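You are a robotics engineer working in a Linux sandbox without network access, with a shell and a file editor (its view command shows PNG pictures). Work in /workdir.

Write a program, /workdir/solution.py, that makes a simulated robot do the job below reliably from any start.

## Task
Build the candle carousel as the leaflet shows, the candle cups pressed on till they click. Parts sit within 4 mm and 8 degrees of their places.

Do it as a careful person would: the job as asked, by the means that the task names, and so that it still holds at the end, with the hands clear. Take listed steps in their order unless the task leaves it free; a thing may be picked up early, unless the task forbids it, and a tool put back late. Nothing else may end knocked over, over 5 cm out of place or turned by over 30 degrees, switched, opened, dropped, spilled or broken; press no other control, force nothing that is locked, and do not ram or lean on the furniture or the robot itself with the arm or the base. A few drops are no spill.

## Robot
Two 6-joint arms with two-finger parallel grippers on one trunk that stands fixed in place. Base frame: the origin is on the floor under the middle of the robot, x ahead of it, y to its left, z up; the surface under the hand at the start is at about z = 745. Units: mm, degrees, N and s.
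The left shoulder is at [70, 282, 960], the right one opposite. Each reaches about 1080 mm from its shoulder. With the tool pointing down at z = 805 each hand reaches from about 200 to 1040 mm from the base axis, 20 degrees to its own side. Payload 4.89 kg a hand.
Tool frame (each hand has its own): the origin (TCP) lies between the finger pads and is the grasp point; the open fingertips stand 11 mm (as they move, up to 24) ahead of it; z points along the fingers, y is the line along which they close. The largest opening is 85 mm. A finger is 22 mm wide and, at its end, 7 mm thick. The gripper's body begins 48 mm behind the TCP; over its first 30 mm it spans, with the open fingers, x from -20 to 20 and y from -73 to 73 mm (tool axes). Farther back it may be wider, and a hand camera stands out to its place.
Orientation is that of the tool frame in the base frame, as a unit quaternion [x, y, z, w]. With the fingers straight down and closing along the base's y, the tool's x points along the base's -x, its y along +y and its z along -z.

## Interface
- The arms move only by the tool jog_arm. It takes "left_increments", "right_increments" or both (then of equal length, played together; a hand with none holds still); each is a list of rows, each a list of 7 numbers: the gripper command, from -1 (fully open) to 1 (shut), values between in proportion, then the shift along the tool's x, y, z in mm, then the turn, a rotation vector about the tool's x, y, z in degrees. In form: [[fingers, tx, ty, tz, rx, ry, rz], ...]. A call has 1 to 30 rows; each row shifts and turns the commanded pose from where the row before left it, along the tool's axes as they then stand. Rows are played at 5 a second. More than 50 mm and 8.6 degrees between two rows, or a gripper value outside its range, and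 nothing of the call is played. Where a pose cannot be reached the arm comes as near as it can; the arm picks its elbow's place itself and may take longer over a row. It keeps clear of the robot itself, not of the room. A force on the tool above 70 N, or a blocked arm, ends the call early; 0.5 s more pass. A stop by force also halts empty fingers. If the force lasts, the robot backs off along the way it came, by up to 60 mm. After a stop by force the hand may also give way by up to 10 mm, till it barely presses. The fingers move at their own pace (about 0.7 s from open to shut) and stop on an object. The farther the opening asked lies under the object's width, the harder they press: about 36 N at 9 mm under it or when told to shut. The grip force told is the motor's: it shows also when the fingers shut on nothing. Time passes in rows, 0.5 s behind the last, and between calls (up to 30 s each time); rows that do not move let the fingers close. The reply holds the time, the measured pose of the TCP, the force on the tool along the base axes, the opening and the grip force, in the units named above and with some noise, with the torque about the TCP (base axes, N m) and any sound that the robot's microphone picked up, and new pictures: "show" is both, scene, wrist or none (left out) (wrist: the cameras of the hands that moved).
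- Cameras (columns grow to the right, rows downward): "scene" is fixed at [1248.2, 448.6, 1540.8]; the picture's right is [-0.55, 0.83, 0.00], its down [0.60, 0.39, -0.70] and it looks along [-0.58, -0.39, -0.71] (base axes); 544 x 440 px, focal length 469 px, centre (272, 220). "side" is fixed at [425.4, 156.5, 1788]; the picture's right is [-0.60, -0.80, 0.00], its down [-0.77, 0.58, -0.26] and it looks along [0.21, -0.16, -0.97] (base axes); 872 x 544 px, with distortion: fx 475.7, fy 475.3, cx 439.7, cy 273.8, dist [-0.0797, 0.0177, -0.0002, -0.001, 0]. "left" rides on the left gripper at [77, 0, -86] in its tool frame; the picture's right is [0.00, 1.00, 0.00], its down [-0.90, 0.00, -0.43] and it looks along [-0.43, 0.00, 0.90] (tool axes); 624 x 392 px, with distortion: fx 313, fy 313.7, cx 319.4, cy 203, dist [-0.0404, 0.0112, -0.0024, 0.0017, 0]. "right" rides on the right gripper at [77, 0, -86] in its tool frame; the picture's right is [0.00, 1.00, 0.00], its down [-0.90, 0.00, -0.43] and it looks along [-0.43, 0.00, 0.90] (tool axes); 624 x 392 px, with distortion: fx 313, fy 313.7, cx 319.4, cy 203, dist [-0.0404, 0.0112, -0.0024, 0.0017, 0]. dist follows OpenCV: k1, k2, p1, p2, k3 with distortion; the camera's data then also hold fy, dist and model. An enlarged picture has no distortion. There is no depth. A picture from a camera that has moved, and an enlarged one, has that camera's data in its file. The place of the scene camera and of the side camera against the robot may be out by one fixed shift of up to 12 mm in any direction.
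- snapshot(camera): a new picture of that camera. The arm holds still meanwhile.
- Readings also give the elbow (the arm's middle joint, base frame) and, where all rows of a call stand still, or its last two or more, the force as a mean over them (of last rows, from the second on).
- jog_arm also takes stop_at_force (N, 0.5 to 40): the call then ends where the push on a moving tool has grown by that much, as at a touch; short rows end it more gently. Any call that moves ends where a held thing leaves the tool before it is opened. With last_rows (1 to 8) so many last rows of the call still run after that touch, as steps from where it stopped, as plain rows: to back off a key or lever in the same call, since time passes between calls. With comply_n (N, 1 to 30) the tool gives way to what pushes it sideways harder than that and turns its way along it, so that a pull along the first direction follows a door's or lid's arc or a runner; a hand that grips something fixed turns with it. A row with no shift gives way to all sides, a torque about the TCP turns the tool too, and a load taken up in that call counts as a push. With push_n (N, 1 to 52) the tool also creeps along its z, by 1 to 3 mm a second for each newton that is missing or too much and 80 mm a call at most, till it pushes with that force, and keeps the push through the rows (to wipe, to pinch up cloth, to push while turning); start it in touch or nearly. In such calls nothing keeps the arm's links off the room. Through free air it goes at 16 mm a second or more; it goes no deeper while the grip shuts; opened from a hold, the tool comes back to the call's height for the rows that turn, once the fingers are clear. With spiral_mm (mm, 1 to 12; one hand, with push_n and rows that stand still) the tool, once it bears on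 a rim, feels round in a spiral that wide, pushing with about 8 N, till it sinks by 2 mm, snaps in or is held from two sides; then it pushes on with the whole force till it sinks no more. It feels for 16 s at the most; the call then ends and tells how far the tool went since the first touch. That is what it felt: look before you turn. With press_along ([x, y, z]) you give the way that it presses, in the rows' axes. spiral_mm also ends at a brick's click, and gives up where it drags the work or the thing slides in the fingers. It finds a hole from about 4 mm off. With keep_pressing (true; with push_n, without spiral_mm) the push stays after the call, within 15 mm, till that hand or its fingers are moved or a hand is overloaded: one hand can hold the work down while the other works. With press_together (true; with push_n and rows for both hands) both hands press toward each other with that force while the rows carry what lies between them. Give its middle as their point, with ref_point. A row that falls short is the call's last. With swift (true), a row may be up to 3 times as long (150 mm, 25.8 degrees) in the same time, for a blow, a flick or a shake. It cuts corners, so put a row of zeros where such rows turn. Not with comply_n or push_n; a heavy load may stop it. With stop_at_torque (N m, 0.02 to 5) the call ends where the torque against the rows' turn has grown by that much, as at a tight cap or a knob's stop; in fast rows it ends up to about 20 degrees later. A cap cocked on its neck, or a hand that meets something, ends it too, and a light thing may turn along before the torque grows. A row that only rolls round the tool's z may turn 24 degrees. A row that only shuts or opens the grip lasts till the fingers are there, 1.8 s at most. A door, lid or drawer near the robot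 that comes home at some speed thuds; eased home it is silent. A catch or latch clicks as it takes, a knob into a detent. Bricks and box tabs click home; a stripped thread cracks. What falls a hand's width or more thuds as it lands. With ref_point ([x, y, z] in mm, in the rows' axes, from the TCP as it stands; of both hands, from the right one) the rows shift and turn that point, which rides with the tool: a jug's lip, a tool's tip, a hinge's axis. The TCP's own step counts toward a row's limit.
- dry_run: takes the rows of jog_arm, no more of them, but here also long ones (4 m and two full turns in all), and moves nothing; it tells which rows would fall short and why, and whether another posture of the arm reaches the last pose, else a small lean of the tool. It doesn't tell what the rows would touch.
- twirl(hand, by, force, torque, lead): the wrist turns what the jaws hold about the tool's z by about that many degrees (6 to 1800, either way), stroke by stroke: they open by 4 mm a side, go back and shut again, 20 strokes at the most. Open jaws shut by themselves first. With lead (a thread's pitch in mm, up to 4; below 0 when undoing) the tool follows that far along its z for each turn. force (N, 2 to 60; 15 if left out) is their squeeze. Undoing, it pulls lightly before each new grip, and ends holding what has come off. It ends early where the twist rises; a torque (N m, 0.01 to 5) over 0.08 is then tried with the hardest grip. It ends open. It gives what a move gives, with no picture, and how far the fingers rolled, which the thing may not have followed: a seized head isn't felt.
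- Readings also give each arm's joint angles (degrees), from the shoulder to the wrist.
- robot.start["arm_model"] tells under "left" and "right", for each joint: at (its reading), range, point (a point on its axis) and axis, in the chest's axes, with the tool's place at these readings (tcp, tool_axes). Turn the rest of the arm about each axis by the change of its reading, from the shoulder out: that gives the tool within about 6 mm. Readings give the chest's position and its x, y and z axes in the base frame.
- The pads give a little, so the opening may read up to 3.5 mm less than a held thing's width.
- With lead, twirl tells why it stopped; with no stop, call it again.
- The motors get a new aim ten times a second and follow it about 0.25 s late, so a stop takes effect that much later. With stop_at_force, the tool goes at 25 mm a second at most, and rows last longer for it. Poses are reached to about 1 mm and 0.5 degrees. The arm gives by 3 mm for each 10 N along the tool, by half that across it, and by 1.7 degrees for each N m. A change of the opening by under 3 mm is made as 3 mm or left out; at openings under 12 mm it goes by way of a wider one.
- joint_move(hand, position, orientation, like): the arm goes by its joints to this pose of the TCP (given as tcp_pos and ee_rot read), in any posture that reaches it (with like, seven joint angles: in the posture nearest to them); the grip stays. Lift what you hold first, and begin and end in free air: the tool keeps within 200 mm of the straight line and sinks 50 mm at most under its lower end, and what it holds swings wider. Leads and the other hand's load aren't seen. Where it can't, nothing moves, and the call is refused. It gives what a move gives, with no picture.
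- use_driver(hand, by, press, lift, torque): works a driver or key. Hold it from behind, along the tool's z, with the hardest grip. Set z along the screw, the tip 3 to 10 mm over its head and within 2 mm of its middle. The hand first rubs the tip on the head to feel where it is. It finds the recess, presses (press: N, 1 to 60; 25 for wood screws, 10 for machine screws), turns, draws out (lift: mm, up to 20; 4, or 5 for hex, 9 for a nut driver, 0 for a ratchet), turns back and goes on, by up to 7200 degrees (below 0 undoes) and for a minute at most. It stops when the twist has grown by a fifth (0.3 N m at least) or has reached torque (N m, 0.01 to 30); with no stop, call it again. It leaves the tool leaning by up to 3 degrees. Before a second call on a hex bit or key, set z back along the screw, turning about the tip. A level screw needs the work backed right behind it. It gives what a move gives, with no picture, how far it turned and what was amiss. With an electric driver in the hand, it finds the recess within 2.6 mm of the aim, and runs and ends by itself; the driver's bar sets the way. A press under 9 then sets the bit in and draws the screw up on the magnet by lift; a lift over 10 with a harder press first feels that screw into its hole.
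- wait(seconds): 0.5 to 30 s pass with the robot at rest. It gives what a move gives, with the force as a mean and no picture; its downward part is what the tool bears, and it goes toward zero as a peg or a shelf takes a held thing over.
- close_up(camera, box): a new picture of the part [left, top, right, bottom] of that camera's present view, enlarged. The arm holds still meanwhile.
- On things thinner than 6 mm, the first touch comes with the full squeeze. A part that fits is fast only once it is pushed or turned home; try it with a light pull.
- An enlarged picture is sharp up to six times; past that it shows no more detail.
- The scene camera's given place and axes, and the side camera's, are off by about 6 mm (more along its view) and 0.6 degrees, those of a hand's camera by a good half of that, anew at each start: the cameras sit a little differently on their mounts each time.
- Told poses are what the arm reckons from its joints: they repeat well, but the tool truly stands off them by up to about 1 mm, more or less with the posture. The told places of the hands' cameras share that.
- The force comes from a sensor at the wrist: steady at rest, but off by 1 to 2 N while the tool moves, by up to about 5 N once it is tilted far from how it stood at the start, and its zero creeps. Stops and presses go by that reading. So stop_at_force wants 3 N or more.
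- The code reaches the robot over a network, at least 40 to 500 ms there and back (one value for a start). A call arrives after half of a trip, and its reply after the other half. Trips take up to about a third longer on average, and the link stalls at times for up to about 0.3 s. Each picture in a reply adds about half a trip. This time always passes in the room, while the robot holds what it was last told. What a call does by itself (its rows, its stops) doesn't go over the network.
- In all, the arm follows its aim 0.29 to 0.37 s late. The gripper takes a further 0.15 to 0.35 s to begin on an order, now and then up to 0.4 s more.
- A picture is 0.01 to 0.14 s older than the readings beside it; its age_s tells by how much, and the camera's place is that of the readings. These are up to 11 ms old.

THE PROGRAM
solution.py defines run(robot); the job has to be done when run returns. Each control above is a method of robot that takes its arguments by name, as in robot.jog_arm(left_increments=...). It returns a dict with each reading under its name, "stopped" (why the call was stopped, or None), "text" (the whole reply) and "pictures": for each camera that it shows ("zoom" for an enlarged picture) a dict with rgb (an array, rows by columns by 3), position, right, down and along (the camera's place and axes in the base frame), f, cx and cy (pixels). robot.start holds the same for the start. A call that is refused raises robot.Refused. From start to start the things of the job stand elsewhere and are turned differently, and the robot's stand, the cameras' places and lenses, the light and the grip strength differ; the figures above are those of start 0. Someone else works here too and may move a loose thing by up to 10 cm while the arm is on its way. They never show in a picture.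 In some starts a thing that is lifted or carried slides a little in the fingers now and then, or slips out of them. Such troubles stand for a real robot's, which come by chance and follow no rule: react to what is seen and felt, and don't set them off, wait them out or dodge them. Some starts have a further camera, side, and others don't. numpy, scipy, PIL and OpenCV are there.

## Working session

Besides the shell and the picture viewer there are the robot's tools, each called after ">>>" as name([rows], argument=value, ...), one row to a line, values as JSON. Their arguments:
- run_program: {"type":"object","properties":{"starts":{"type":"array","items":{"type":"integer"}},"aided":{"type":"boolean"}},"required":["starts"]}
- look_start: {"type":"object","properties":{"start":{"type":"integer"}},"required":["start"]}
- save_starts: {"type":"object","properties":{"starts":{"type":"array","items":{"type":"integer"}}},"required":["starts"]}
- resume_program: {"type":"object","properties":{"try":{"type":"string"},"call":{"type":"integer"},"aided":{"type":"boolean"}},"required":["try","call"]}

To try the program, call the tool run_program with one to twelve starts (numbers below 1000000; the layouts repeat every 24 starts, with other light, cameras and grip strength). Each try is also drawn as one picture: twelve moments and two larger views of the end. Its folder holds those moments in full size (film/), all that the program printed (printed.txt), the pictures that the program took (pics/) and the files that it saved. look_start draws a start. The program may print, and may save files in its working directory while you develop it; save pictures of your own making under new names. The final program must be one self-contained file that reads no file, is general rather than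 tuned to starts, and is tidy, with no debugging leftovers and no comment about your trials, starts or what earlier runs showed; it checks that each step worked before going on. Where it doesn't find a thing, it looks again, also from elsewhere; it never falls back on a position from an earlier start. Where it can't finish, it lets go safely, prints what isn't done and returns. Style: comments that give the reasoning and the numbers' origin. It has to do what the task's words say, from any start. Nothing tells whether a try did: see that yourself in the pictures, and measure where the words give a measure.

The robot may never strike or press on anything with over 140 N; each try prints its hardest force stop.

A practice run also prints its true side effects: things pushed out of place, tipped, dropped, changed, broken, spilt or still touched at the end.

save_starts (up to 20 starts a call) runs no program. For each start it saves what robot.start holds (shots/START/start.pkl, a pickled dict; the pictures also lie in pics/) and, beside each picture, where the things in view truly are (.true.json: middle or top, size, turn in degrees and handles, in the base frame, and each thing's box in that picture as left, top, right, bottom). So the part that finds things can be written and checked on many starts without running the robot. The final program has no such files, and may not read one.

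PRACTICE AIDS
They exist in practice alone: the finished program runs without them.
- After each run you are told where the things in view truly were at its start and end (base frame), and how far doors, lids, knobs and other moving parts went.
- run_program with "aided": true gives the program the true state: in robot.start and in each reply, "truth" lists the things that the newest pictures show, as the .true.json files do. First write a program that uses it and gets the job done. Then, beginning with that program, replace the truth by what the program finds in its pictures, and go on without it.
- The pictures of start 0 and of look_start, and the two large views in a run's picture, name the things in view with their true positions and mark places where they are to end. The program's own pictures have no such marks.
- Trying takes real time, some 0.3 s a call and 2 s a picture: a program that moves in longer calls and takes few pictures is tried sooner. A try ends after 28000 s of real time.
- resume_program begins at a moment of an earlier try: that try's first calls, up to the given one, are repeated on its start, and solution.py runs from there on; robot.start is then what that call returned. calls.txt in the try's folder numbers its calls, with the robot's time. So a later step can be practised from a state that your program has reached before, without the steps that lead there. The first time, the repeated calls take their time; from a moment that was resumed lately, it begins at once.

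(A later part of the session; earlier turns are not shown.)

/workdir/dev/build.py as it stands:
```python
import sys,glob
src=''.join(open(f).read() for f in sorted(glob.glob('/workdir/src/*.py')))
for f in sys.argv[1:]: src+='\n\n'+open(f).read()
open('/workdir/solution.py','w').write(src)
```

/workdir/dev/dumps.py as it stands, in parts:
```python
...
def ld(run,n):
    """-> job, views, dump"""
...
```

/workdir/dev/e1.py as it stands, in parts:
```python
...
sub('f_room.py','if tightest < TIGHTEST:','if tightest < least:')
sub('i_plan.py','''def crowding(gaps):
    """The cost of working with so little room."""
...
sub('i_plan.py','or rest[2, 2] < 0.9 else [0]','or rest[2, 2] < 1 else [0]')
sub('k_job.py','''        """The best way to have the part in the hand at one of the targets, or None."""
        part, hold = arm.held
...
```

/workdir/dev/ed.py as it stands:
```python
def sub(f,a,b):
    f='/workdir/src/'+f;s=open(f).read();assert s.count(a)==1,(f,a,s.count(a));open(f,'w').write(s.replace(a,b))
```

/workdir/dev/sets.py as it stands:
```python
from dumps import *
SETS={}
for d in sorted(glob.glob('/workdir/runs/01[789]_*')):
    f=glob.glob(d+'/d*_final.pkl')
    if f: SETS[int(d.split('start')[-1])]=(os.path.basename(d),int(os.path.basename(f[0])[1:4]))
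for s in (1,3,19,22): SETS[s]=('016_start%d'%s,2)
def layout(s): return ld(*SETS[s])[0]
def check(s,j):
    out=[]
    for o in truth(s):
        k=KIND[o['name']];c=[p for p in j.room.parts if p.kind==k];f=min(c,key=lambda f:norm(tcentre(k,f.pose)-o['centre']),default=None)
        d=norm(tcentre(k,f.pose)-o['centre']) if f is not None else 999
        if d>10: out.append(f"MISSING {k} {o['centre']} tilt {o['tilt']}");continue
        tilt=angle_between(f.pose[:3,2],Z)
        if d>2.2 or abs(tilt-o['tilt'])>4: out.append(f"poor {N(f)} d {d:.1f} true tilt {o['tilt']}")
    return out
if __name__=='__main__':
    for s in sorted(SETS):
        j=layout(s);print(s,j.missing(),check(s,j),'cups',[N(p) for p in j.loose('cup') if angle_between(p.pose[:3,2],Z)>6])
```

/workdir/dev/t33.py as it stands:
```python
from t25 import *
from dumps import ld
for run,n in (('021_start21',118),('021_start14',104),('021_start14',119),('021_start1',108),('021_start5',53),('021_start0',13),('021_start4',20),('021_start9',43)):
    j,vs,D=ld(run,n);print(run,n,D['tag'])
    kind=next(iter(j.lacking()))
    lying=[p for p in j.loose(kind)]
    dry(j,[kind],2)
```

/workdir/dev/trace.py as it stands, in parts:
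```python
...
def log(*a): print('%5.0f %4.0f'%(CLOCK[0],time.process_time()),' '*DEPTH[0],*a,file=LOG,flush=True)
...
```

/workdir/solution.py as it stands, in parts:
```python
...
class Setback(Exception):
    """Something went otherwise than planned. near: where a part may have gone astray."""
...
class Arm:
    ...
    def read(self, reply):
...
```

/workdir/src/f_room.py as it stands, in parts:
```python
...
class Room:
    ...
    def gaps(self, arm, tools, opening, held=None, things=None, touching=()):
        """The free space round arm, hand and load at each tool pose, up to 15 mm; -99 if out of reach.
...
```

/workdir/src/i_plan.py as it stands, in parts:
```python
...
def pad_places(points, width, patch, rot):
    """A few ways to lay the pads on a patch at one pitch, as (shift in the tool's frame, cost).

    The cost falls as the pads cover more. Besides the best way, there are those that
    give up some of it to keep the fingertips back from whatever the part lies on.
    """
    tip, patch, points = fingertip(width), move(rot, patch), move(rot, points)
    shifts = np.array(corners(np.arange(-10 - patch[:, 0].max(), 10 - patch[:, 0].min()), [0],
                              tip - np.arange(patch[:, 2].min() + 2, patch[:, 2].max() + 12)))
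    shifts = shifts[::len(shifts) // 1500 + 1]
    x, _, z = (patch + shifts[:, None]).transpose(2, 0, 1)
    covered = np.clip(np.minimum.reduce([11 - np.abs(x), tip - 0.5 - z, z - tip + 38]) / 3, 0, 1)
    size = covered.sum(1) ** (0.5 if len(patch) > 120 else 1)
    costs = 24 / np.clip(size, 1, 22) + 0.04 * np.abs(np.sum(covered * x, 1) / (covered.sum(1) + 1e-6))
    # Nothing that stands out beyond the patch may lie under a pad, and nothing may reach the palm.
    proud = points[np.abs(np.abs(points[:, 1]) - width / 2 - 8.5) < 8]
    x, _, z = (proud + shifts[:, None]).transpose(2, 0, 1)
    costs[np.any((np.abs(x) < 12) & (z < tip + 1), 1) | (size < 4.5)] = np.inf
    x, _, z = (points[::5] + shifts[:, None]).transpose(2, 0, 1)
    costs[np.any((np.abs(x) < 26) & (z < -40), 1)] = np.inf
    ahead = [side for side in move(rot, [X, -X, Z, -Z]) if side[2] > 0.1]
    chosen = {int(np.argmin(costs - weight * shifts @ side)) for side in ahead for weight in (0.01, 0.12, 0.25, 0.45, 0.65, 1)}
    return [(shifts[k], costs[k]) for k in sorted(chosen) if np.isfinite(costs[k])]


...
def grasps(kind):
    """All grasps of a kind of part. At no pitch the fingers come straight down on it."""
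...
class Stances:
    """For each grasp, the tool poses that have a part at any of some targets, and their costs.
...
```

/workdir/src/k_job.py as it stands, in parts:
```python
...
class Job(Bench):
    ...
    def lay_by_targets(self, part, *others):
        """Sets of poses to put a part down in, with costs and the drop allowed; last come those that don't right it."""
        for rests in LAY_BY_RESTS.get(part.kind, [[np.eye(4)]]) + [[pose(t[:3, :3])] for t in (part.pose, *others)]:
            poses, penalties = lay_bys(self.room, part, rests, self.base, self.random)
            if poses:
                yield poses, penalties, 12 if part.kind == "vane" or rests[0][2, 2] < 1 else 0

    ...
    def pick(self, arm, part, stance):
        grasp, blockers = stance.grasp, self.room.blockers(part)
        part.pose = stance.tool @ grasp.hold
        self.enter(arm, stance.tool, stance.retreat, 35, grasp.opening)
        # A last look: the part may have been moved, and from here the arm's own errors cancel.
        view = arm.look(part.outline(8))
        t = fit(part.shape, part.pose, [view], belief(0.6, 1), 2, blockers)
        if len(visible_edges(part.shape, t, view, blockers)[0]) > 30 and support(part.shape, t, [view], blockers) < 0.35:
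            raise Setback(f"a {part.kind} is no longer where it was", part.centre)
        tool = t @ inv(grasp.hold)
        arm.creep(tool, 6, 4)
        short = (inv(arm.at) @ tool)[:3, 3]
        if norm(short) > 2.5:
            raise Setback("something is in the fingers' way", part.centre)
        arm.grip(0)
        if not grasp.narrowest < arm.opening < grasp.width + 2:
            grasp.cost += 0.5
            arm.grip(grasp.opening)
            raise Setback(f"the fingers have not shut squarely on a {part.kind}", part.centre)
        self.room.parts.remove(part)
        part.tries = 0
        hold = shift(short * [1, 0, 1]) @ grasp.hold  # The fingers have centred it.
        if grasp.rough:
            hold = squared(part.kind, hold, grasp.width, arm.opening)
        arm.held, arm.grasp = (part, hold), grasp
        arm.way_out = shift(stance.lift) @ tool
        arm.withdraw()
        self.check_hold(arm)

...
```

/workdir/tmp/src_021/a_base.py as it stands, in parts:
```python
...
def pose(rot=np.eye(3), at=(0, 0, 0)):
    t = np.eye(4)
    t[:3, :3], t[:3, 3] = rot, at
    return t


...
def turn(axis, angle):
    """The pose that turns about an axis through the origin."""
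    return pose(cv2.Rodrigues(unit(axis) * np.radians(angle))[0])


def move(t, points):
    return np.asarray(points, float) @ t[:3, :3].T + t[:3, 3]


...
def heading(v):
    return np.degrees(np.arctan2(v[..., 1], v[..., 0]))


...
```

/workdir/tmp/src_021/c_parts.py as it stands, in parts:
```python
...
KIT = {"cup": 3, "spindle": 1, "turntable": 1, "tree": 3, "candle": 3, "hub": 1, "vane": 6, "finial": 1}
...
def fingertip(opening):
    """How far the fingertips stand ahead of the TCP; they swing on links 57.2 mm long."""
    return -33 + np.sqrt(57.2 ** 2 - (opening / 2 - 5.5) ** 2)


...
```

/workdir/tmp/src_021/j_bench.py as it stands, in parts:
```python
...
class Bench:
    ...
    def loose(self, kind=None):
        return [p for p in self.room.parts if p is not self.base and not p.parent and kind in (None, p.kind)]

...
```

```bash
cd /workdir/dev && export OMP_NUM_THREADS=1 OPENBLAS_NUM_THREADS=1 && cat > t34.py <<'E'
from t25 import *
from dumps import ld
j,vs,D=ld('021_start14',119);part=j.loose('finial')[0];arm=j.arms[1];j.active=arm
part.pose=part.pose@turn(Z,heading(part.pose[2,:3]))
gs=grasps('finial')
a=Stances(j.room,arm,part,gs,[part.pose])
T=next(j.lay_by_targets(part));print(len(T[0]),T[2])
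b=Stances(j.room,arm,part,gs,*T)
for k,g in enumerate(gs):
    h=inv(g.hold)
    if g.opening==31 and h[0,2]<0.01: print(round(g.pitch),'c%.1f'%g.cost,move(h,[0,0,fingertip(18)]).round(1),'pick %.1f gap %.1f'%(a.totals[k].min(),a.gaps[k].max()),'put %.1f gap %.1f'%(b.totals[k].min(),b.gaps[k].max()))
E
python3 t34.py
```

```text
78 0
90 c3.5 [-3.   0.   5.7] pick 0.1 gap 6.5 put inf gap -1.4
90 c3.1 [-4.   0.   5.7] pick 0.1 gap 5.7 put inf gap -1.7
75 c5.9 [-5.2  0.  14.5] pick inf gap -0.3 put 1.9 gap 6.5
75 c5.0 [-5.9  0.  13.3] pick inf gap -0.7 put 2.0 gap 6.2
75 c4.5 [-5.6  0.  12.3] pick inf gap -0.2 put 2.0 gap 5.4
75 c3.7 [-5.1  0.  10.4] pick inf gap 0.8 put 2.3 gap 3.8
75 c3.3 [-5.5  0.   8.2] pick inf gap 0.9 put 3.5 gap 1.6
75 c3.1 [-4.5  0.   4.3] pick 0.9 gap 2.8 put inf gap -1.5
75 c3.1 [-5.5  0.   4.1] pick 1.5 gap 1.9 put inf gap -1.3
75 c3.4 [-2.8  0.   1.7] pick 0.2 gap 5.1 put inf gap -1.2
75 c4.3 [-1.5  0.   1. ] pick 0.2 gap 6.5 put inf gap -0.7
75 c3.5 [-2.5  0.   0.7] pick 0.2 gap 5.6 put inf gap -1.2
60 c5.2 [-6.8  0.  12.5] pick inf gap -2.6 put 1.6 gap 6.5
60 c4.0 [-6.7  0.  10.3] pick inf gap -2.7 put 1.7 gap 5.2
60 c3.3 [-6.6  0.   8.1] pick inf gap -2.6 put 2.2 gap 3.2
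60 c3.1 [-6.9  0.   6.7] pick inf gap -2.6 put 3.0 gap 1.8
60 c2.9 [-5.8  0.   2.7] pick inf gap -0.5 put inf gap -1.1
60 c3.3 [-2.1  0.   0.3] pick 0.6 gap 3.7 put inf gap -0.4
60 c3.1 [-2.9  0.  -0.2] pick 1.0 gap 2.9 put inf gap -0.8
60 c3.4 [-1.6  0.  -0.6] pick 0.4 gap 4.4 put inf gap -0.2
60 c4.2 [-0.2  0.  -1. ] pick 0.3 gap 5.8 put inf gap 0.3
60 c3.6 [-1.1  0.  -1.5] pick 0.3 gap 5.1 put inf gap -0.4
45 c5.7 [-7.8  0.  11.4] pick inf gap -17.0 put 1.4 gap 6.5
45 c4.6 [-7.8  0.  10. ] pick inf gap -16.7 put 1.5 gap 6.5
45 c3.8 [-7.8  0.   8.6] pick inf gap -16.4 put 1.5 gap 5.8
45 c3.3 [-7.8  0.   7.2] pick inf gap -16.0 put 1.6 gap 4.5
45 c2.8 [-7.8  0.   4.3] pick inf gap -15.4 put 2.9 gap 1.8
45 c2.6 [-5.7  0.   0.8] pick inf gap -12.5 put inf gap -0.8
45 c2.6 [-4.9  0.   0.1] pick inf gap -11.6 put inf gap -0.8
45 c2.8 [-1.4  0.  -2. ] pick inf gap -7.7 put inf gap -1.0
45 c3.1 [ 0.  0. -2.] pick inf gap -6.3 put inf gap -1.4
45 c3.8 [ 1.4  0.  -2. ] pick inf gap -4.9 put inf gap -0.6
45 c3.4 [ 0.7  0.  -2.7] pick inf gap -5.5 put inf gap -1.0
45 c4.5 [ 2.1  0.  -2.7] pick inf gap -4.1 put inf gap -0.1
30 c5.3 [-9.1  0.   9. ] pick inf gap -53.4 put 1.3 gap 6.5
30 c4.3 [-8.7  0.   7.6] pick inf gap -52.7 put 1.4 gap 6.5
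30 c3.8 [-9.2  0.   6.8] pick inf gap -53.0 put 1.4 gap 6.4
30 c2.9 [-8.5  0.   4. ] pick inf gap -51.6 put 1.6 gap 4.1
30 c2.7 [-9.   0.   3.2] pick inf gap -51.9 put 2.0 gap 3.1
30 c2.4 [-4.8  0.  -1.6] pick inf gap -46.7 put inf gap 0.1
30 c2.4 [-3.9  0.  -2.1] pick inf gap -45.8 put inf gap -0.1
30 c2.6 [ 0.9  0.  -3.7] pick inf gap -40.7 put inf gap 0.0
30 c2.8 [ 2.3  0.  -3.3] pick inf gap -39.4 put inf gap 0.9
30 c3.5 [ 3.7  0.  -3. ] pick inf gap -38.2 put 2.9 gap 1.7
30 c3.2 [ 3.2  0.  -3.8] pick inf gap -38.5 put inf gap 0.7
15 c5.5 [-8.3  0.   6.7] pick inf gap -99.0 put 1.2 gap 6.5
15 c3.9 [-8.8  0.   4.8] pick inf gap -99.0 put 1.3 gap 6.2
15 c2.8 [-8.6  0.   1.6] pick inf gap -99.0 put 2.2 gap 3.1
15 c2.3 [-2.1  0.  -1.1] pick inf gap -99.0 put 2.4 gap 2.3
15 c2.2 [-2.7  0.  -3.1] pick inf gap -99.0 put inf gap 0.3
15 c2.5 [ 4.4  0.  -3.9] pick inf gap -99.0 put 2.7 gap 1.9
15 c2.8 [ 5.6  0.  -3.2] pick inf gap -99.0 put 2.0 gap 3.0
15 c2.7 [ 5.3  0.  -4.2] pick inf gap -99.0 put 2.6 gap 2.0
15 c3.5 [ 6.6  0.  -3.5] pick inf gap -99.0 put 2.0 gap 3.1
0 c5.3 [-0.   0.   4.7] pick inf gap -99.0 put 1.1 gap 6.5
0 c3.7 [-0.   0.   2.7] pick inf gap -99.0 put 1.2 gap 5.0
0 c3.2 [-0.   0.   1.7] pick inf gap -99.0 put 1.4 gap 4.0
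0 c2.5 [-0.   0.  -0.3] pick inf gap -99.0 put 2.4 gap 2.0
0 c2.3 [-0.   0.  -1.3] pick inf gap -99.0 put inf gap 1.0
0 c2.2 [-0.   0.  -3.3] pick inf gap -99.0 put inf gap -1.0
```

```bash
cd /workdir/dev && export OMP_NUM_THREADS=1 OPENBLAS_NUM_THREADS=1 && python3 -c "
from lib import *
print({k:len(grasps(k)) for k in KIT})" && python3 - <<'E'
from ed import sub
sub('i_plan.py','''    ahead = [side for side in move(rot, [X, -X, Z, -Z]) if side[2] > 0.1]
''','''    ahead = [side for side in move(rot, [X, -X, Z, -Z]) if side[2] > 0.1]
    if len(patch) < 15 and abs(rot[2, 2]) < 0.6:  # To stand a short part up, the fingers have to clear its side and its foot.
        ahead += list(move(rot, [np.sign(rot[2, 0]) * X * share - Z for share in (0, 1)]))
''')
E
python3 -c "
from lib import *
print({k:len(grasps(k)) for k in KIT})"; python3 t34.py | head -24; python3 t33.py
```

```text
{'cup': 160, 'spindle': 236, 'turntable': 862, 'tree': 204, 'candle': 250, 'hub': 447, 'vane': 1833, 'finial': 228}
{'cup': 210, 'spindle': 236, 'turntable': 862, 'tree': 260, 'candle': 250, 'hub': 447, 'vane': 1833, 'finial': 288}
78 0
90 c6.0 [-10.    0.   15.7] pick inf gap -2.5 put 3.1 gap 5.6
90 c5.8 [-3.   0.  14.7] pick 0.2 gap 4.5 put 2.9 gap 6.5
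90 c5.2 [-4.   0.  14.7] pick 0.4 gap 3.5 put 2.9 gap 6.5
90 c5.1 [-3.   0.  13.7] pick 0.1 gap 4.8 put 3.0 gap 6.1
90 c4.6 [-4.   0.  13.7] pick 0.4 gap 3.8 put 3.1 gap 5.8
90 c4.6 [-8.   0.  13.7] pick inf gap -0.1 put 3.5 gap 4.4
90 c3.5 [-4.   0.  10.7] pick 0.2 gap 4.5 put 4.0 gap 2.9
90 c3.5 [-10.    0.   10.7] pick inf gap -1.3 put inf gap 0.9
90 c3.3 [-4.   0.   9.7] pick 0.1 gap 4.7 put 4.6 gap 2.0
90 c3.3 [-9.   0.   9.7] pick inf gap -0.1 put inf gap 0.3
90 c3.5 [-3.   0.   5.7] pick 0.1 gap 6.5 put inf gap -1.4
90 c3.1 [-4.   0.   5.7] pick 0.1 gap 5.7 put inf gap -1.7
75 c5.9 [-5.2  0.  14.5] pick inf gap -0.3 put 1.9 gap 6.5
75 c5.2 [-4.9  0.  13.5] pick inf gap 0.2 put 1.9 gap 6.5
75 c5.0 [-5.9  0.  13.3] pick inf gap -0.7 put 2.0 gap 6.2
75 c4.5 [-5.6  0.  12.3] pick inf gap -0.2 put 2.0 gap 5.4
75 c4.4 [-4.4  0.  11.6] pick inf gap 1.2 put 2.0 gap 5.2
75 c3.7 [-5.1  0.  10.4] pick inf gap 0.8 put 2.3 gap 3.8
75 c3.5 [-4.8  0.   9.4] pick inf gap 1.2 put 2.6 gap 3.0
75 c3.3 [-5.5  0.   8.2] pick inf gap 0.9 put 3.5 gap 1.6
75 c3.1 [-4.5  0.   4.3] pick 0.9 gap 2.8 put inf gap -1.5
75 c3.1 [-5.5  0.   4.1] pick 1.5 gap 1.9 put inf gap -1.3
75 c3.4 [-2.8  0.   1.7] pick 0.2 gap 5.1 put inf gap -1.2
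021_start21 118 review
   stage finial[ 726 -224  761]t102 r  w18.0/31 dir[-1.  0.  0.] tip[-4.  0. 11.] c3.5 tilts 12 70 tgt [648. 150.] 6.6s
   direct finial[669 150 771]t20 l  w18.0/31 dir[-0.  0. -1.] tip[-0.  0.  3.] c3.7 tilts 20 0 tgt 0 4.4s
   {'stage': 1, 'direct': 1}
021_start14 104 review
   stage finial[ 975 -286  753]t88 r  w18.0/31 dir[ 1.  0. -0.] tip[4. 0. 6.] c3.1 tilts 2 2 tgt [ 679. -155.] 2.6s
   direct finial[ 670 -149  763]t88 r  w18.0/31 dir[-1.   0.  -0.3] tip[-5.  0. 14.] c5.2 tilts 13 75 tgt 0 13.4s
   {'stage': 1, 'direct': 1}
021_start14 119 review
   stage finial[ 670 -149  761]t104 r  w18.0/31 dir[-1.  0.  0.] tip[-4.  0. 11.] c3.5 tilts 14 70 tgt [649. 151.] 14.1s
   direct finial[670 151 772]t20 l  w18.0/31 dir[-0.  0. -1.] tip[-0.  0.  3.] c3.7 tilts 20 0 tgt 0 4.2s
   {'stage': 1, 'direct': 1}
021_start1 108 review
   direct finial[ 928 -180  770]t1 r  w18.0/31 dir[-0.  0. -1.] tip[-0.  0.  2.] c3.2 tilts 1 1 tgt 0 3.2s
   {'direct': 1}
021_start5 53 review
   stage candle[976 304 751]t91 l  w13.8/27 dir[ 1.  0. -0.] tip[ 4.  0. 11.] c2.2 tilts 1 1 tgt [ 690. -150.] 0.8s
   direct candle[ 670 -150  761]t91 r  w13.8/27 dir[-0.7  0.  -0.7] tip[ 2.  0. 27.] c4.4 tilts 46 45 tgt 0 1.1s
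   {'stage': 1, 'direct': 1}
021_start0 13 review
   stage cup[615 346 756]t95 l  w21.0/34 dir[-1.   0.  -0.3] tip[-4.  0. 17.] c3.2 tilts 20 50 tgt [ 677. -140.] 4.0s
   direct cup[ 671 -150  768]t25 r  w21.0/34 dir[-0.  0. -1.] tip[-0.  0.  8.] c2.1 tilts 25 0 tgt 2 0.3s
   {'stage': 1, 'direct': 1}
021_start4 20 review
   stage cup[967 184 754]t92 l ROUGH w21.4/34 dir[-1.   0.   0.3] tip[-4.  0. 24.] c4.9 tilts 13 8 tgt [663.  45.] 1.5s
   stage cup[671  49 765]t97 l  w21.0/34 dir[-1.   0.  -0.3] tip[-4.  0. 17.] c3.2 tilts 22 51 tgt [682.  54.] 3.8s
   direct cup[671  49 769]t25 l  w21.0/34 dir[ 0.3  0.  -1. ] tip[2. 0. 9.] c2.3 tilts 40 15 tgt 2 0.4s
   {'stage': 2, 'direct': 1}
021_start9 43 review
   direct tree[ 670 -151  763]t104 r  w21.8/35 dir[-1.   0.  -0.3] tip[-4.  0. 15.] c3.7 tilts 29 74 tgt 1 0.6s
   {'direct': 1}
```

```bash
cd /workdir/dev && python3 - <<'E'
from ed import sub
sub('k_job.py','''            raise Setback(f"a {part.kind} is no longer where it was", part.centre)
        tool = t @ inv(grasp.hold)''','''            self.room.parts.remove(part)
            raise Setback(f"a {part.kind} is no longer where it was", part.centre)
        tool = t @ inv(grasp.hold)''')
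E
cd .. && python3 dev/build.py dev/trace.py && python3 -c "import ast;ast.parse(open('solution.py').read())" && cat > dev/an.sh <<'E'
#!/bin/bash
# anomalies of a run
for d in /workdir/runs/$1_start*; do echo "=== $d"; grep -E '!!|no route|NOT VERIFIED|views [0-9]|TEXT|put_down|follow (base|cup|turntable|hub) False|sits .* False|search|Traceback|Error' $d/log.txt | grep -v "snap\|click" | cut -c1-${2:-150} | head -${3:-24}; tail -1 $d/log.txt; done
E
chmod +x dev/an.sh
```

```text
(no output)
```

>>> run_program(starts=[218,219,223,224,226,227,228,229,230,237])

```text
start 218: the program ran to its end; ended at 1452 s after 684 calls; force stops 0; side effects: none; picture: runs/022_start218/film.png
truly, at the start (base frame, mm): chime candle middle [739.0, 158.0, 782.0], turned 59.0 degrees; chime candle middle [937.0, 69.0, 782.0], turned 32.0 degrees; chime candle middle [642.0, 265.0, 782.0], turned -22.0 degrees; spindle middle [766.0, -194.0, 824.0], turned -90.0 degrees; turntable middle [715.0, 280.0, 766.0], turned -90.0 degrees; fir tree middle [668.0, -35.0, 778.0], turned -166.0 degrees; fir tree middle [709.0, -355.0, 778.0], turned 166.0 degrees; fir tree middle [832.0, -411.0, 778.0], turned -56.0 degrees; fan hub middle [730.0, -441.0, 770.0], turned 9.0 degrees; fan vane middle [864.0, 90.0, 771.0], turned 0.0 degrees; fan vane middle [864.0, 160.0, 771.0], turned 0.0 degrees; fan vane middle [955.0, 201.0, 757.0], turned 36.0 degrees; fan vane middle [839.0, -225.0, 762.0], turned -5.0 degrees; fan vane middle [922.0, -283.0, 755.0], turned -177.0 degrees; fan vane middle [909.0, -415.0, 760.0], turned -40.0 degrees; finial middle [784.0, -295.0, 770.0], turned -5.0 degrees
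truly, at the end (base frame, mm): chime candle middle [775.0, 3.0, 809.0], turned 33.0 degrees; chime candle middle [886.0, -61.0, 809.0], turned 108.0 degrees; chime candle middle [774.0, -125.0, 809.0], turned -39.0 degrees; spindle middle [813.0, -61.0, 842.0], turned -79.0 degrees; turntable middle [812.0, -61.0, 812.0], turned -92.0 degrees; fir tree middle [830.0, -32.0, 830.0], turned 134.0 degrees; fir tree middle [829.0, -90.0, 830.0], turned 119.0 degrees; fir tree middle [780.0, -59.0, 831.0], turned -26.0 degrees; fan hub middle [814.0, -61.0, 910.0], turned -29.0 degrees; fan vane middle [756.0, -30.0, 907.0], turned 151.0 degrees; fan vane middle [758.0, -96.0, 907.0], turned -149.0 degrees; fan vane middle [816.0, -127.0, 907.0], turned -89.0 degrees; fan vane middle [872.0, -93.0, 906.0], turned -29.0 degrees; fan vane middle [812.0, 5.0, 907.0], turned 92.0 degrees; fan vane middle [870.0, -27.0, 906.0], turned 31.0 degrees; finial middle [814.0, -61.0, 934.0], turned 19.0 degrees
The carousel is built.

start 219: the program ran to its end; ended at 1207 s after 685 calls; force stops 0; side effects: none; picture: runs/022_start219/film.png
truly, at the start (base frame, mm): chime candle middle [630.0, 75.0, 773.0], turned -120.0 degrees; chime candle middle [694.0, 20.0, 782.0], turned -3.0 degrees; chime candle middle [677.0, 261.0, 782.0], turned 38.0 degrees; spindle middle [766.0, -144.0, 824.0], turned -90.0 degrees; turntable middle [683.0, 398.0, 766.0], turned -39.0 degrees; fir tree middle [656.0, -158.0, 778.0], turned 31.0 degrees; fir tree middle [714.0, -168.0, 778.0], turned -72.0 degrees; fir tree middle [695.0, -208.0, 778.0], turned -171.0 degrees; fan hub middle [800.0, -424.0, 770.0], turned 103.0 degrees; fan vane middle [840.0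, 320.0, 760.0], turned 20.0 degrees; fan vane middle [831.0, 127.0, 766.0], turned 25.0 degrees; fan vane middle [943.0, 317.0, 757.0], turned -40.0 degrees; fan vane middle [677.0, -340.0, 760.0], turned -42.0 degrees; fan vane middle [692.0, -433.0, 758.0], turned -17.0 degrees; fan vane middle [793.0, -335.0, 760.0], turned -169.0 degrees; finial middle [768.0, -261.0, 770.0], turned -7.0 degrees
truly, at the end (base frame, mm): chime candle middle [775.0, -79.0, 809.0], turned -80.0 degrees; chime candle middle [884.0, -12.0, 809.0], turned -14.0 degrees; chime candle middle [772.0, 49.0, 809.0], turned 27.0 degrees; spindle middle [812.0, -14.0, 842.0], turned -84.0 degrees; turntable middle [811.0, -14.0, 812.0], turned -88.0 degrees; fir tree middle [779.0, -15.0, 831.0], turned 28.0 degrees; fir tree middle [829.0, -42.0, 830.0], turned -126.0 degrees; fir tree middle [827.0, 15.0, 830.0], turned -167.0 degrees; fan hub middle [813.0, -13.0, 910.0], turned 34.0 degrees; fan vane middle [754.0, 16.0, 908.0], turned 154.0 degrees; fan vane middle [809.0, 52.0, 907.0], turned 94.0 degrees; fan vane middle [758.0, -50.0, 907.0], turned -146.0 degrees; fan vane middle [868.0, 23.0, 906.0], turned 34.0 degrees; fan vane middle [817.0, -79.0, 906.0], turned -86.0 degrees; fan vane middle [872.0, -43.0, 906.0], turned -26.0 degrees; finial middle [814.0, -13.0, 934.0], turned 2.0 degrees
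The carousel is built.

start 223: the program ran to its end; ended at 1243 s after 689 calls; force stops 0; side effects: none; picture: runs/022_start223/film.png
truly, at the start (base frame, mm): chime candle middle [608.0, 193.0, 752.0], turned 90.0 degrees; chime candle middle [903.0, 357.0, 782.0], turned -109.0 degrees; chime candle middle [791.0, 392.0, 782.0], turned 24.0 degrees; spindle middle [766.0, -144.0, 824.0], turned -90.0 degrees; turntable middle [697.0, 389.0, 766.0], turned 140.0 degrees; fir tree middle [688.0, 73.0, 778.0], turned -14.0 degrees; fir tree middle [729.0, -241.0, 778.0], turned 17.0 degrees; fir tree middle [796.0, -277.0, 778.0], turned -8.0 degrees; fan hub middle [794.0, -409.0, 770.0], turned 152.0 degrees; fan vane middle [798.0, 199.0, 760.0], turned 85.0 degrees; fan vane middle [892.0, 210.0, 760.0], turned 152.0 degrees; fan vane middle [880.0, 292.0, 760.0], turned -36.0 degrees; fan vane middle [919.0, -173.0, 759.0], turned -5.0 degrees; fan vane middle [660.0, -362.0, 760.0], turned 117.0 degrees; fan vane middle [826.0, -197.0, 760.0], turned 158.0 degrees; finial middle [668.0, -297.0, 770.0], turned 85.0 degrees
truly, at the end (base frame, mm): chime candle middle [776.0, -80.0, 809.0], turned -70.0 degrees; chime candle middle [773.0, 48.0, 809.0], turned -134.0 degrees; chime candle middle [885.0, -13.0, 809.0], turned -28.0 degrees; spindle middle [812.0, -15.0, 842.0], turned -89.0 degrees; turntable middle [812.0, -15.0, 812.0], turned 151.0 degrees; fir tree middle [829.0, 14.0, 830.0], turned 51.0 degrees; fir tree middle [829.0, -43.0, 830.0], turned -14.0 degrees; fir tree middle [779.0, -15.0, 831.0], turned 6.0 degrees; fan hub middle [813.0, -16.0, 910.0], turned 90.0 degrees; fan vane middle [814.0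, 50.0, 907.0], turned 90.0 degrees; fan vane middle [756.0, 18.0, 907.0], turned 150.0 degrees; fan vane middle [756.0, -49.0, 906.0], turned -150.0 degrees; fan vane middle [871.0, 17.0, 907.0], turned 30.0 degrees; fan vane middle [871.0, -49.0, 906.0], turned -30.0 degrees; fan vane middle [813.0, -82.0, 906.0], turned -90.0 degrees; finial middle [813.0, -16.0, 934.0], turned 106.0 degrees
The carousel is built.

start 224: the program ran to its end; ended at 1378 s after 706 calls; force stops 0; side effects: none; picture: runs/022_start224/film.png
truly, at the start (base frame, mm): chime candle middle [830.0, 124.0, 782.0], turned -70.0 degrees; chime candle middle [862.0, 156.0, 782.0], turned -90.0 degrees; chime candle middle [667.0, -91.0, 782.0], turned -43.0 degrees; spindle middle [766.0, -144.0, 824.0], turned -90.0 degrees; turntable middle [668.0, 213.0, 766.0], turned -142.0 degrees; fir tree middle [681.0, 53.0, 778.0], turned -3.0 degrees; fir tree middle [683.0, -222.0, 778.0], turned 86.0 degrees; fir tree middle [758.0, -256.0, 778.0], turned -27.0 degrees; fan hub middle [688.0, -390.0, 770.0], turned -121.0 degrees; fan vane middle [732.0, 361.0, 760.0], turned 65.0 degrees; fan vane middle [797.0, 243.0, 760.0], turned -5.0 degrees; fan vane middle [829.0, 348.0, 760.0], turned -46.0 degrees; fan vane middle [864.0, -160.0, 771.0], turned 0.0 degrees; fan vane middle [632.0, -230.0, 757.0], turned -103.0 degrees; fan vane middle [856.0, -349.0, 760.0], turned 17.0 degrees; finial middle [809.0, -407.0, 770.0], turned 135.0 degrees
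truly, at the end (base frame, mm): chime candle middle [775.0, -78.0, 809.0], turned 11.0 degrees; chime candle middle [772.0, 50.0, 809.0], turned -106.0 degrees; chime candle middle [884.0, -12.0, 809.0], turned -44.0 degrees; spindle middle [811.0, -15.0, 842.0], turned -90.0 degrees; turntable middle [811.0, -14.0, 812.0], turned -87.0 degrees; fir tree middle [827.0, 15.0, 831.0], turned 65.0 degrees; fir tree middle [779.0, -16.0, 831.0], turned 103.0 degrees; fir tree middle [830.0, -42.0, 830.0], turned -58.0 degrees; fan hub middle [813.0, -16.0, 910.0], turned 154.0 degrees; fan vane middle [809.0, 50.0, 907.0], turned 94.0 degrees; fan vane middle [758.0, -52.0, 907.0], turned -146.0 degrees; fan vane middle [753.0, 14.0, 908.0], turned 154.0 degrees; fan vane middle [872.0, -45.0, 906.0], turned -26.0 degrees; fan vane middle [817.0, -81.0, 906.0], turned -86.0 degrees; fan vane middle [868.0, 21.0, 906.0], turned 34.0 degrees; finial middle [813.0, -16.0, 934.0], turned 160.0 degrees
Setback: a turntable has slipped out of the fingers.
The carousel is built.

start 226: the program ran to its end; ended at 1371 s after 765 calls; force stops 0; side effects: none; picture: runs/022_start226/film.png
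truly, at the start (base frame, mm): chime candle middle [701.0, 241.0, 782.0], turned 15.0 degrees; chime candle middle [631.0, 256.0, 773.0], turned -17.0 degrees; chime candle middle [607.0, 323.0, 752.0], turned -90.0 degrees; spindle middle [766.0, -144.0, 824.0], turned -90.0 degrees; turntable middle [761.0, 314.0, 766.0], turned 5.0 degrees; fir tree middle [674.0, -38.0, 778.0], turned 20.0 degrees; fir tree middle [849.0, -344.0, 778.0], turned 35.0 degrees; fir tree middle [649.0, -222.0, 778.0], turned -36.0 degrees; fan hub middle [689.0, -371.0, 770.0], turned 5.0 degrees; fan vane middle [805.0, 193.0, 760.0], turned 89.0 degrees; fan vane middle [625.0, 162.0, 751.0], turned 95.0 degrees; fan vane middle [887.0, 215.0, 760.0], turned -139.0 degrees; fan vane middle [864.0, -160.0, 771.0], turned 0.0 degrees; fan vane middle [915.0, -360.0, 760.0], turned -174.0 degrees; fan vane middle [935.0, -273.0, 761.0], turned 97.0 degrees; finial middle [807.0, -347.0, 770.0], turned 131.0 degrees
truly, at the end (base frame, mm): chime candle middle [884.0, -6.0, 809.0], turned -3.0 degrees; chime candle middle [776.0, 63.0, 809.0], turned -27.0 degrees; chime candle middle [771.0, -65.0, 809.0], turned -92.0 degrees; spindle middle [811.0, -4.0, 842.0], turned -95.0 degrees; turntable middle [811.0, -4.0, 812.0], turned 26.0 degrees; fir tree middle [829.0, 23.0, 831.0], turned 86.0 degrees; fir tree middle [778.0, -2.0, 831.0], turned 72.0 degrees; fir tree middle [826.0, -34.0, 830.0], turned -76.0 degrees; fan hub middle [812.0, -6.0, 910.0], turned -32.0 degrees; fan vane middle [870.0, 26.0, 906.0], turned 28.0 degrees; fan vane middle [814.0, 60.0, 907.0], turned 88.0 degrees; fan vane middle [755.0, 29.0, 908.0], turned 148.0 degrees; fan vane middle [868.0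, -40.0, 906.0], turned -32.0 degrees; fan vane middle [754.0, -37.0, 907.0], turned -152.0 degrees; fan vane middle [810.0, -72.0, 906.0], turned -92.0 degrees; finial middle [812.0, -6.0, 934.0], turned 170.0 degrees
Setback: a candle is no longer where it was.
Setback: a hub is no longer where it was.
The carousel is built.

start 227: the program ran to its end; ended at 1630 s after 793 calls; force stops 0; side effects: none; picture: runs/022_start227/film.png
truly, at the start (base frame, mm): chime candle middle [812.0, 196.0, 782.0], turned 78.0 degrees; chime candle middle [675.0, 2.0, 782.0], turned -116.0 degrees; chime candle middle [954.0, 232.0, 773.0], turned -15.0 degrees; spindle middle [766.0, -144.0, 824.0], turned -90.0 degrees; turntable middle [888.0, 336.0, 766.0], turned -89.0 degrees; fir tree middle [675.0, -43.0, 778.0], turned 75.0 degrees; fir tree middle [677.0, -267.0, 778.0], turned -135.0 degrees; fir tree middle [817.0, -393.0, 778.0], turned 10.0 degrees; fan hub middle [687.0, -400.0, 770.0], turned -39.0 degrees; fan vane middle [700.0, 410.0, 760.0], turned 6.0 degrees; fan vane middle [892.0, 235.0, 760.0], turned 44.0 degrees; fan vane middle [661.0, 154.0, 759.0], turned 165.0 degrees; fan vane middle [848.0, -168.0, 764.0], turned 15.0 degrees; fan vane middle [921.0, -236.0, 759.0], turned -19.0 degrees; fan vane middle [881.0, -349.0, 760.0], turned -112.0 degrees; finial middle [674.0, -172.0, 770.0], turned -11.0 degrees
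truly, at the end (base frame, mm): chime candle middle [774.0, 54.0, 809.0], turned 43.0 degrees; chime candle middle [885.0, -10.0, 809.0], turned -126.0 degrees; chime candle middle [774.0, -74.0, 809.0], turned -35.0 degrees; spindle middle [812.0, -10.0, 842.0], turned -88.0 degrees; turntable middle [812.0, -10.0, 812.0], turned -90.0 degrees; fir tree middle [829.0, 19.0, 830.0], turned 167.0 degrees; fir tree middle [829.0, -39.0, 830.0], turned 172.0 degrees; fir tree middle [779.0, -10.0, 831.0], turned 39.0 degrees; fan hub middle [814.0, -10.0, 910.0], turned -88.0 degrees; fan vane middle [756.0, 21.0, 908.0], turned 152.0 degrees; fan vane middle [812.0, 56.0, 907.0], turned 92.0 degrees; fan vane middle [758.0, -45.0, 908.0], turned -148.0 degrees; fan vane middle [872.0, -42.0, 905.0], turned -28.0 degrees; fan vane middle [870.0, 24.0, 906.0], turned 32.0 degrees; fan vane middle [816.0, -76.0, 906.0], turned -88.0 degrees; finial middle [815.0, -11.0, 934.0], turned 1.0 degrees
The carousel is built.

start 228: the program ran to its end; ended at 1320 s after 685 calls; force stops 0; side effects: none; picture: runs/022_start228/film.png
truly, at the start (base frame, mm): chime candle middle [948.0, 159.0, 773.0], turned -67.0 degrees; chime candle middle [908.0, 187.0, 782.0], turned -95.0 degrees; chime candle middle [645.0, 47.0, 782.0], turned -30.0 degrees; spindle middle [766.0, -144.0, 824.0], turned -90.0 degrees; turntable middle [654.0, 367.0, 766.0], turned -145.0 degrees; fir tree middle [658.0, -36.0, 778.0], turned -120.0 degrees; fir tree middle [642.0, -236.0, 778.0], turned 21.0 degrees; fir tree middle [646.0, -370.0, 778.0], turned 99.0 degrees; fan hub middle [743.0, -436.0, 769.0], turned -160.0 degrees; fan vane middle [790.0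, 378.0, 760.0], turned -24.0 degrees; fan vane middle [886.0, 342.0, 760.0], turned 27.0 degrees; fan vane middle [646.0, 220.0, 757.0], turned 153.0 degrees; fan vane middle [878.0, -201.0, 760.0], turned -91.0 degrees; fan vane middle [914.0, -320.0, 760.0], turned 173.0 degrees; fan vane middle [781.0, -283.0, 760.0], turned -123.0 degrees; finial middle [847.0, -336.0, 770.0], turned -47.0 degrees
truly, at the end (base frame, mm): chime candle middle [773.0, -74.0, 809.0], turned -74.0 degrees; chime candle middle [774.0, 54.0, 809.0], turned -96.0 degrees; chime candle middle [884.0, -10.0, 809.0], turned -37.0 degrees; spindle middle [811.0, -10.0, 842.0], turned -84.0 degrees; turntable middle [811.0, -10.0, 812.0], turned 150.0 degrees; fir tree middle [828.0, 19.0, 830.0], turned -63.0 degrees; fir tree middle [779.0, -9.0, 831.0], turned 38.0 degrees; fir tree middle [828.0, -38.0, 830.0], turned 72.0 degrees; fan hub middle [813.0, -9.0, 910.0], turned -88.0 degrees; fan vane middle [756.0, -44.0, 907.0], turned -148.0 degrees; fan vane middle [815.0, -75.0, 907.0], turned -88.0 degrees; fan vane middle [811.0, 57.0, 907.0], turned 92.0 degrees; fan vane middle [871.0, -40.0, 906.0], turned -28.0 degrees; fan vane middle [755.0, 22.0, 907.0], turned 152.0 degrees; fan vane middle [869.0, 26.0, 906.0], turned 32.0 degrees; finial middle [813.0, -9.0, 934.0], turned 4.0 degrees
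The carousel is built.

start 229: the program ran to its end; ended at 1266 s after 711 calls; force stops 0; side effects: none; picture: runs/022_start229/film.png
truly, at the start (base frame, mm): chime candle middle [631.0, -74.0, 773.0], turned -57.0 degrees; chime candle middle [651.0, 84.0, 782.0], turned 50.0 degrees; chime candle middle [791.0, 218.0, 782.0], turned -70.0 degrees; spindle middle [766.0, -194.0, 824.0], turned -90.0 degrees; turntable middle [701.0, 312.0, 766.0], turned -63.0 degrees; fir tree middle [708.0, 63.0, 778.0], turned 144.0 degrees; fir tree middle [785.0, -356.0, 778.0], turned -175.0 degrees; fir tree middle [847.0, -318.0, 778.0], turned -47.0 degrees; fan hub middle [656.0, -355.0, 770.0], turned -143.0 degrees; fan vane middle [851.0, 211.0, 760.0], turned 0.0 degrees; fan vane middle [886.0, 122.0, 760.0], turned 47.0 degrees; fan vane middle [880.0, 323.0, 760.0], turned 121.0 degrees; fan vane middle [849.0, -246.0, 760.0], turned 164.0 degrees; fan vane middle [895.0, -437.0, 760.0], turned 173.0 degrees; fan vane middle [941.0, -282.0, 760.0], turned -86.0 degrees; finial middle [800.0, -298.0, 770.0], turned -66.0 degrees
truly, at the end (base frame, mm): chime candle middle [886.0, -61.0, 809.0], turned -56.0 degrees; chime candle middle [774.0, 0.0, 809.0], turned 33.0 degrees; chime candle middle [777.0, -128.0, 809.0], turned -76.0 degrees; spindle middle [814.0, -63.0, 842.0], turned -84.0 degrees; turntable middle [813.0, -63.0, 812.0], turned -89.0 degrees; fir tree middle [829.0, -34.0, 830.0], turned 71.0 degrees; fir tree middle [780.0, -64.0, 831.0], turned -154.0 degrees; fir tree middle [831.0, -91.0, 830.0], turned -150.0 degrees; fan hub middle [815.0, -63.0, 910.0], turned 151.0 degrees; fan vane middle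 [759.0, -97.0, 908.0], turned -149.0 degrees; fan vane middle [814.0, 3.0, 907.0], turned 91.0 degrees; fan vane middle [757.0, -31.0, 908.0], turned 151.0 degrees; fan vane middle [873.0, -95.0, 906.0], turned -29.0 degrees; fan vane middle [816.0, -129.0, 906.0], turned -89.0 degrees; fan vane middle [872.0, -29.0, 906.0], turned 31.0 degrees; finial middle [816.0, -64.0, 934.0], turned -41.0 degrees
The carousel is built.

start 230: the program ran to its end; ended at 1587 s after 794 calls; force stops 0; side effects: none; picture: runs/022_start230/film.png
truly, at the start (base frame, mm): chime candle middle [647.0, 27.0, 782.0], turned -112.0 degrees; chime candle middle [671.0, -88.0, 782.0], turned 45.0 degrees; chime candle middle [667.0, -44.0, 782.0], turned 61.0 degrees; spindle middle [766.0, -144.0, 824.0], turned -90.0 degrees; turntable middle [648.0, 304.0, 766.0], turned -75.0 degrees; fir tree middle [971.0, -63.0, 756.0], turned -87.0 degrees; fir tree middle [939.0, -349.0, 778.0], turned -123.0 degrees; fir tree middle [708.0, -279.0, 778.0], turned -36.0 degrees; fan hub middle [670.0, -419.0, 770.0], turned -79.0 degrees; fan vane middle [812.0, 144.0, 762.0], turned 50.0 degrees; fan vane middle [864.0, 210.0, 771.0], turned 0.0 degrees; fan vane middle [865.0, 295.0, 760.0], turned 117.0 degrees; fan vane middle [827.0, -238.0, 766.0], turned -26.0 degrees; fan vane middle [658.0, -237.0, 760.0], turned 91.0 degrees; fan vane middle [799.0, -391.0, 760.0], turned 126.0 degrees; finial middle [975.0, -287.0, 754.0], turned -97.0 degrees
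truly, at the end (base frame, mm): chime candle middle [775.0, -74.0, 809.0], turned -125.0 degrees; chime candle middle [775.0, 54.0, 809.0], turned 62.0 degrees; chime candle middle [885.0, -10.0, 809.0], turned 4.0 degrees; spindle middle [813.0, -10.0, 842.0], turned -88.0 degrees; turntable middle [813.0, -10.0, 812.0], turned -90.0 degrees; fir tree middle [830.0, 18.0, 830.0], turned -111.0 degrees; fir tree middle [830.0, -39.0, 830.0], turned -163.0 degrees; fir tree middle [780.0, -10.0, 831.0], turned -25.0 degrees; fan hub middle [815.0, -10.0, 910.0], turned -151.0 degrees; fan vane middle [758.0, 24.0, 907.0], turned 149.0 degrees; fan vane middle [816.0, 56.0, 907.0], turned 89.0 degrees; fan vane middle [757.0, -42.0, 907.0], turned -151.0 degrees; fan vane middle [871.0, -44.0, 906.0], turned -31.0 degrees; fan vane middle [872.0, 21.0, 906.0], turned 29.0 degrees; fan vane middle [813.0, -76.0, 906.0], turned -91.0 degrees; finial middle [815.0, -10.0, 934.0], turned -146.0 degrees
Setback: a cup is no longer where it was.
Setback: a vane has slipped out of the fingers.
Setback: a vane has slipped out of the fingers.
The carousel is built.

start 237: the program ran to its end; ended at 2461 s after 1726 calls; force stops 0; side effects: carousel vane on the floor; picture: runs/022_start237/film.png
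truly, at the start (base frame, mm): chime candle middle [662.0, -34.0, 782.0], turned -159.0 degrees; chime candle middle [974.0, 86.0, 752.0], turned 90.0 degrees; chime candle middle [656.0, 55.0, 782.0], turned 30.0 degrees; spindle middle [766.0, -144.0, 824.0], turned -90.0 degrees; turntable middle [702.0, 383.0, 766.0], turned 41.0 degrees; fir tree middle [881.0, -138.0, 778.0], turned -104.0 degrees; fir tree middle [644.0, -166.0, 778.0], turned -29.0 degrees; fir tree middle [751.0, -237.0, 778.0], turned -124.0 degrees; fan hub middle [726.0, -378.0, 770.0], turned -90.0 degrees; fan vane middle [774.0, 165.0, 765.0], turned -116.0 degrees; fan vane middle [881.0, 378.0, 760.0], turned 11.0 degrees; fan vane middle [746.0, 264.0, 764.0], turned -58.0 degrees; fan vane middle [750.0, -291.0, 760.0], turned -2.0 degrees; fan vane middle [882.0, -371.0, 760.0], turned 20.0 degrees; fan vane middle [819.0, -277.0, 762.0], turned -98.0 degrees; finial middle [912.0, -202.0, 770.0], turned 42.0 degrees
truly, at the end (base frame, mm): chime candle middle [884.0, -11.0, 809.0], turned -159.0 degrees; chime candle middle [773.0, -76.0, 809.0], turned -162.0 degrees; chime candle middle [774.0, 52.0, 809.0], turned 34.0 degrees; spindle middle [811.0, -11.0, 842.0], turned -86.0 degrees; turntable middle [811.0, -11.0, 812.0], turned 29.0 degrees; fir tree middle [828.0, 17.0, 830.0], turned -76.0 degrees; fir tree middle [778.0, -10.0, 831.0], turned -27.0 degrees; fir tree middle [827.0, -40.0, 831.0], turned -163.0 degrees; fan hub middle [812.0, -10.0, 910.0], turned -150.0 degrees; fan vane middle [812.0, -76.0, 909.0], turned -90.0 degrees; fan vane middle [755.0, 24.0, 908.0], turned 150.0 degrees; fan vane middle [444.0, -226.0, 6.0], turned 151.0 degrees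; fan vane middle [812.0, 56.0, 905.0], turned 90.0 degrees; fan vane middle [869.0, -43.0, 906.0], turned -30.0 degrees; fan vane middle [869.0, 23.0, 904.0], turned 30.0 degrees; finial middle [912.0, -202.0, 770.0], turned 42.0 degrees
Setback: a cup has slipped out of the fingers.
Setback: a cup has slipped out of the fingers.
Setback: a candle lies where no grasp gets at it.
Setback: a candle lies where no grasp gets at it.
Setback: a vane has slipped out of the fingers.
Setback: no vane can be found.
Setback: no vane can be found.
Setback: no vane can be found.
Setback: no vane can be found.
Setback: no vane can be found.
Setback: no vane can be found.
Setback: no vane can be found.
Setback: no vane can be found.
Setback: no vane can be found.
Setback: no vane can be found.
Setback: no vane can be found.
Setback: no vane can be found.
Setback: no vane can be found.
Not done, as the tries for the next part are used up. Not in the carousel: 1 x vane, 1 x finial.
```

```bash
cd /workdir && dev/an.sh 022 200 22
```

```text
=== /workdir/runs/022_start218
 1201  109  > put_down d085 call 579
 1451  160  END real 2305
=== /workdir/runs/022_start219
  686   71   no route left [ 723.8 -128.5  893.2][ -43.9 -174.5   -0. ] -> [830.4 -32.2 911.8][ -43.9 -174.4   -0. ] d056
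  686   71   views 1 of 2
 1041  119  > put_down d092 call 607
 1050  119  > put_down d094 call 610
 1206  162  END real 2157
=== /workdir/runs/022_start223
  921   90  > put_down d076 call 521
 1218  152   sits candle False [-1.5 -0.3 -2.3][-0.8  2.7 -0.1]
 1243  161  END real 2122
=== /workdir/runs/022_start224
  439   42      TEXT stopped in row 6 (left hand): the held thing left the tool; the commanded pose is now the measured one
  439   42   !! Setback a turntable has slipped out of the fingers
 1091  110  > put_down d083 call 569
 1351  159   sits candle False [-3.9 -3.5 -1.1][-4.8  4.6 -0. ]
 1378  169  END real 2289
=== /workdir/runs/022_start226
  783   74  > put_down d064 call 454
  808   75   !! Setback a candle is no longer where it was
  884   81   !! Setback a hub is no longer where it was
 1345  159   sits candle False [-3.7 -3.6 -2.2][-3.7  4.7 -0.4]
 1371  168  END real 2324
=== /workdir/runs/022_start227
  352   38  > put_down d015 call 165
  940   81  > put_down d069 call 467
 1209  106  > put_down d095 call 605
 1218  106  > put_down d097 call 608
 1322  118  > put_down d107 call 660
 1630  179  END real 2697
=== /workdir/runs/022_start228
 1033  103  > put_down d080 call 550
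 1320  161  END real 2176
=== /workdir/runs/022_start229
  897   90  > put_down d075 call 521
 1093  118  > put_down d095 call 630
 1266  160  END real 2240
=== /workdir/runs/022_start230
  211   31   !! Setback a cup is no longer where it was
  513   47  > put_down d033 call 272
 1007   90      TEXT stopped in row 5 (right hand): the held thing left the tool; the commanded pose is now the measured one
 1007   90   !! Setback a vane has slipped out of the fingers
 1228  121  > put_down d099 call 643
 1233  123      TEXT stopped in row 8 (left hand): the held thing left the tool; the commanded pose is now the measured one
 1233  123   !! Setback a vane has slipped out of the fingers
 1419  147  > put_down d114 call 728
 1475  158  > put_down d119 call 749
 1586  191  END real 2542
=== /workdir/runs/022_start237
  192   29      TEXT stopped in row 7 (left hand): the held thing left the tool; the commanded pose is now the measured one
  192   29   !! Setback a cup has slipped out of the fingers
  260   33      TEXT stopped in row 8 (left hand): the held thing left the tool; the commanded pose is now the measured one
  260   33   !! Setback a cup has slipped out of the fingers
  700   71   !! Setback a candle lies where no grasp gets at it
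  707   72   !! Setback a candle lies where no grasp gets at it
  738   73  > put_down d065 call 453
 1076  112  > put_down d101 call 649
 1085  112      TEXT heard: thud / stopped in row 4 (left hand): the held thing left the tool; the commanded pose is now the measured one
 1085  112   !! Setback a vane has slipped out of the fingers
 1088  112       TEXT heard: thud
 1093  119    sits candle False [-2.   0.4 -2.9][2.1 4.  0.1]
 1144  128  > put_down d106 call 684
 1152  128  > put_down d108 call 687
 1221  138   > search vane
 1318  147   !! Setback no vane can be found
 1318  147   > search vane
 1417  155   !! Setback no vane can be found
 1417  155   > search vane
 1514  164   !! Setback no vane can be found
 1514  164   > search vane
 1584  170   !! Setback no vane can be found
 2461  244  END real 3435
```

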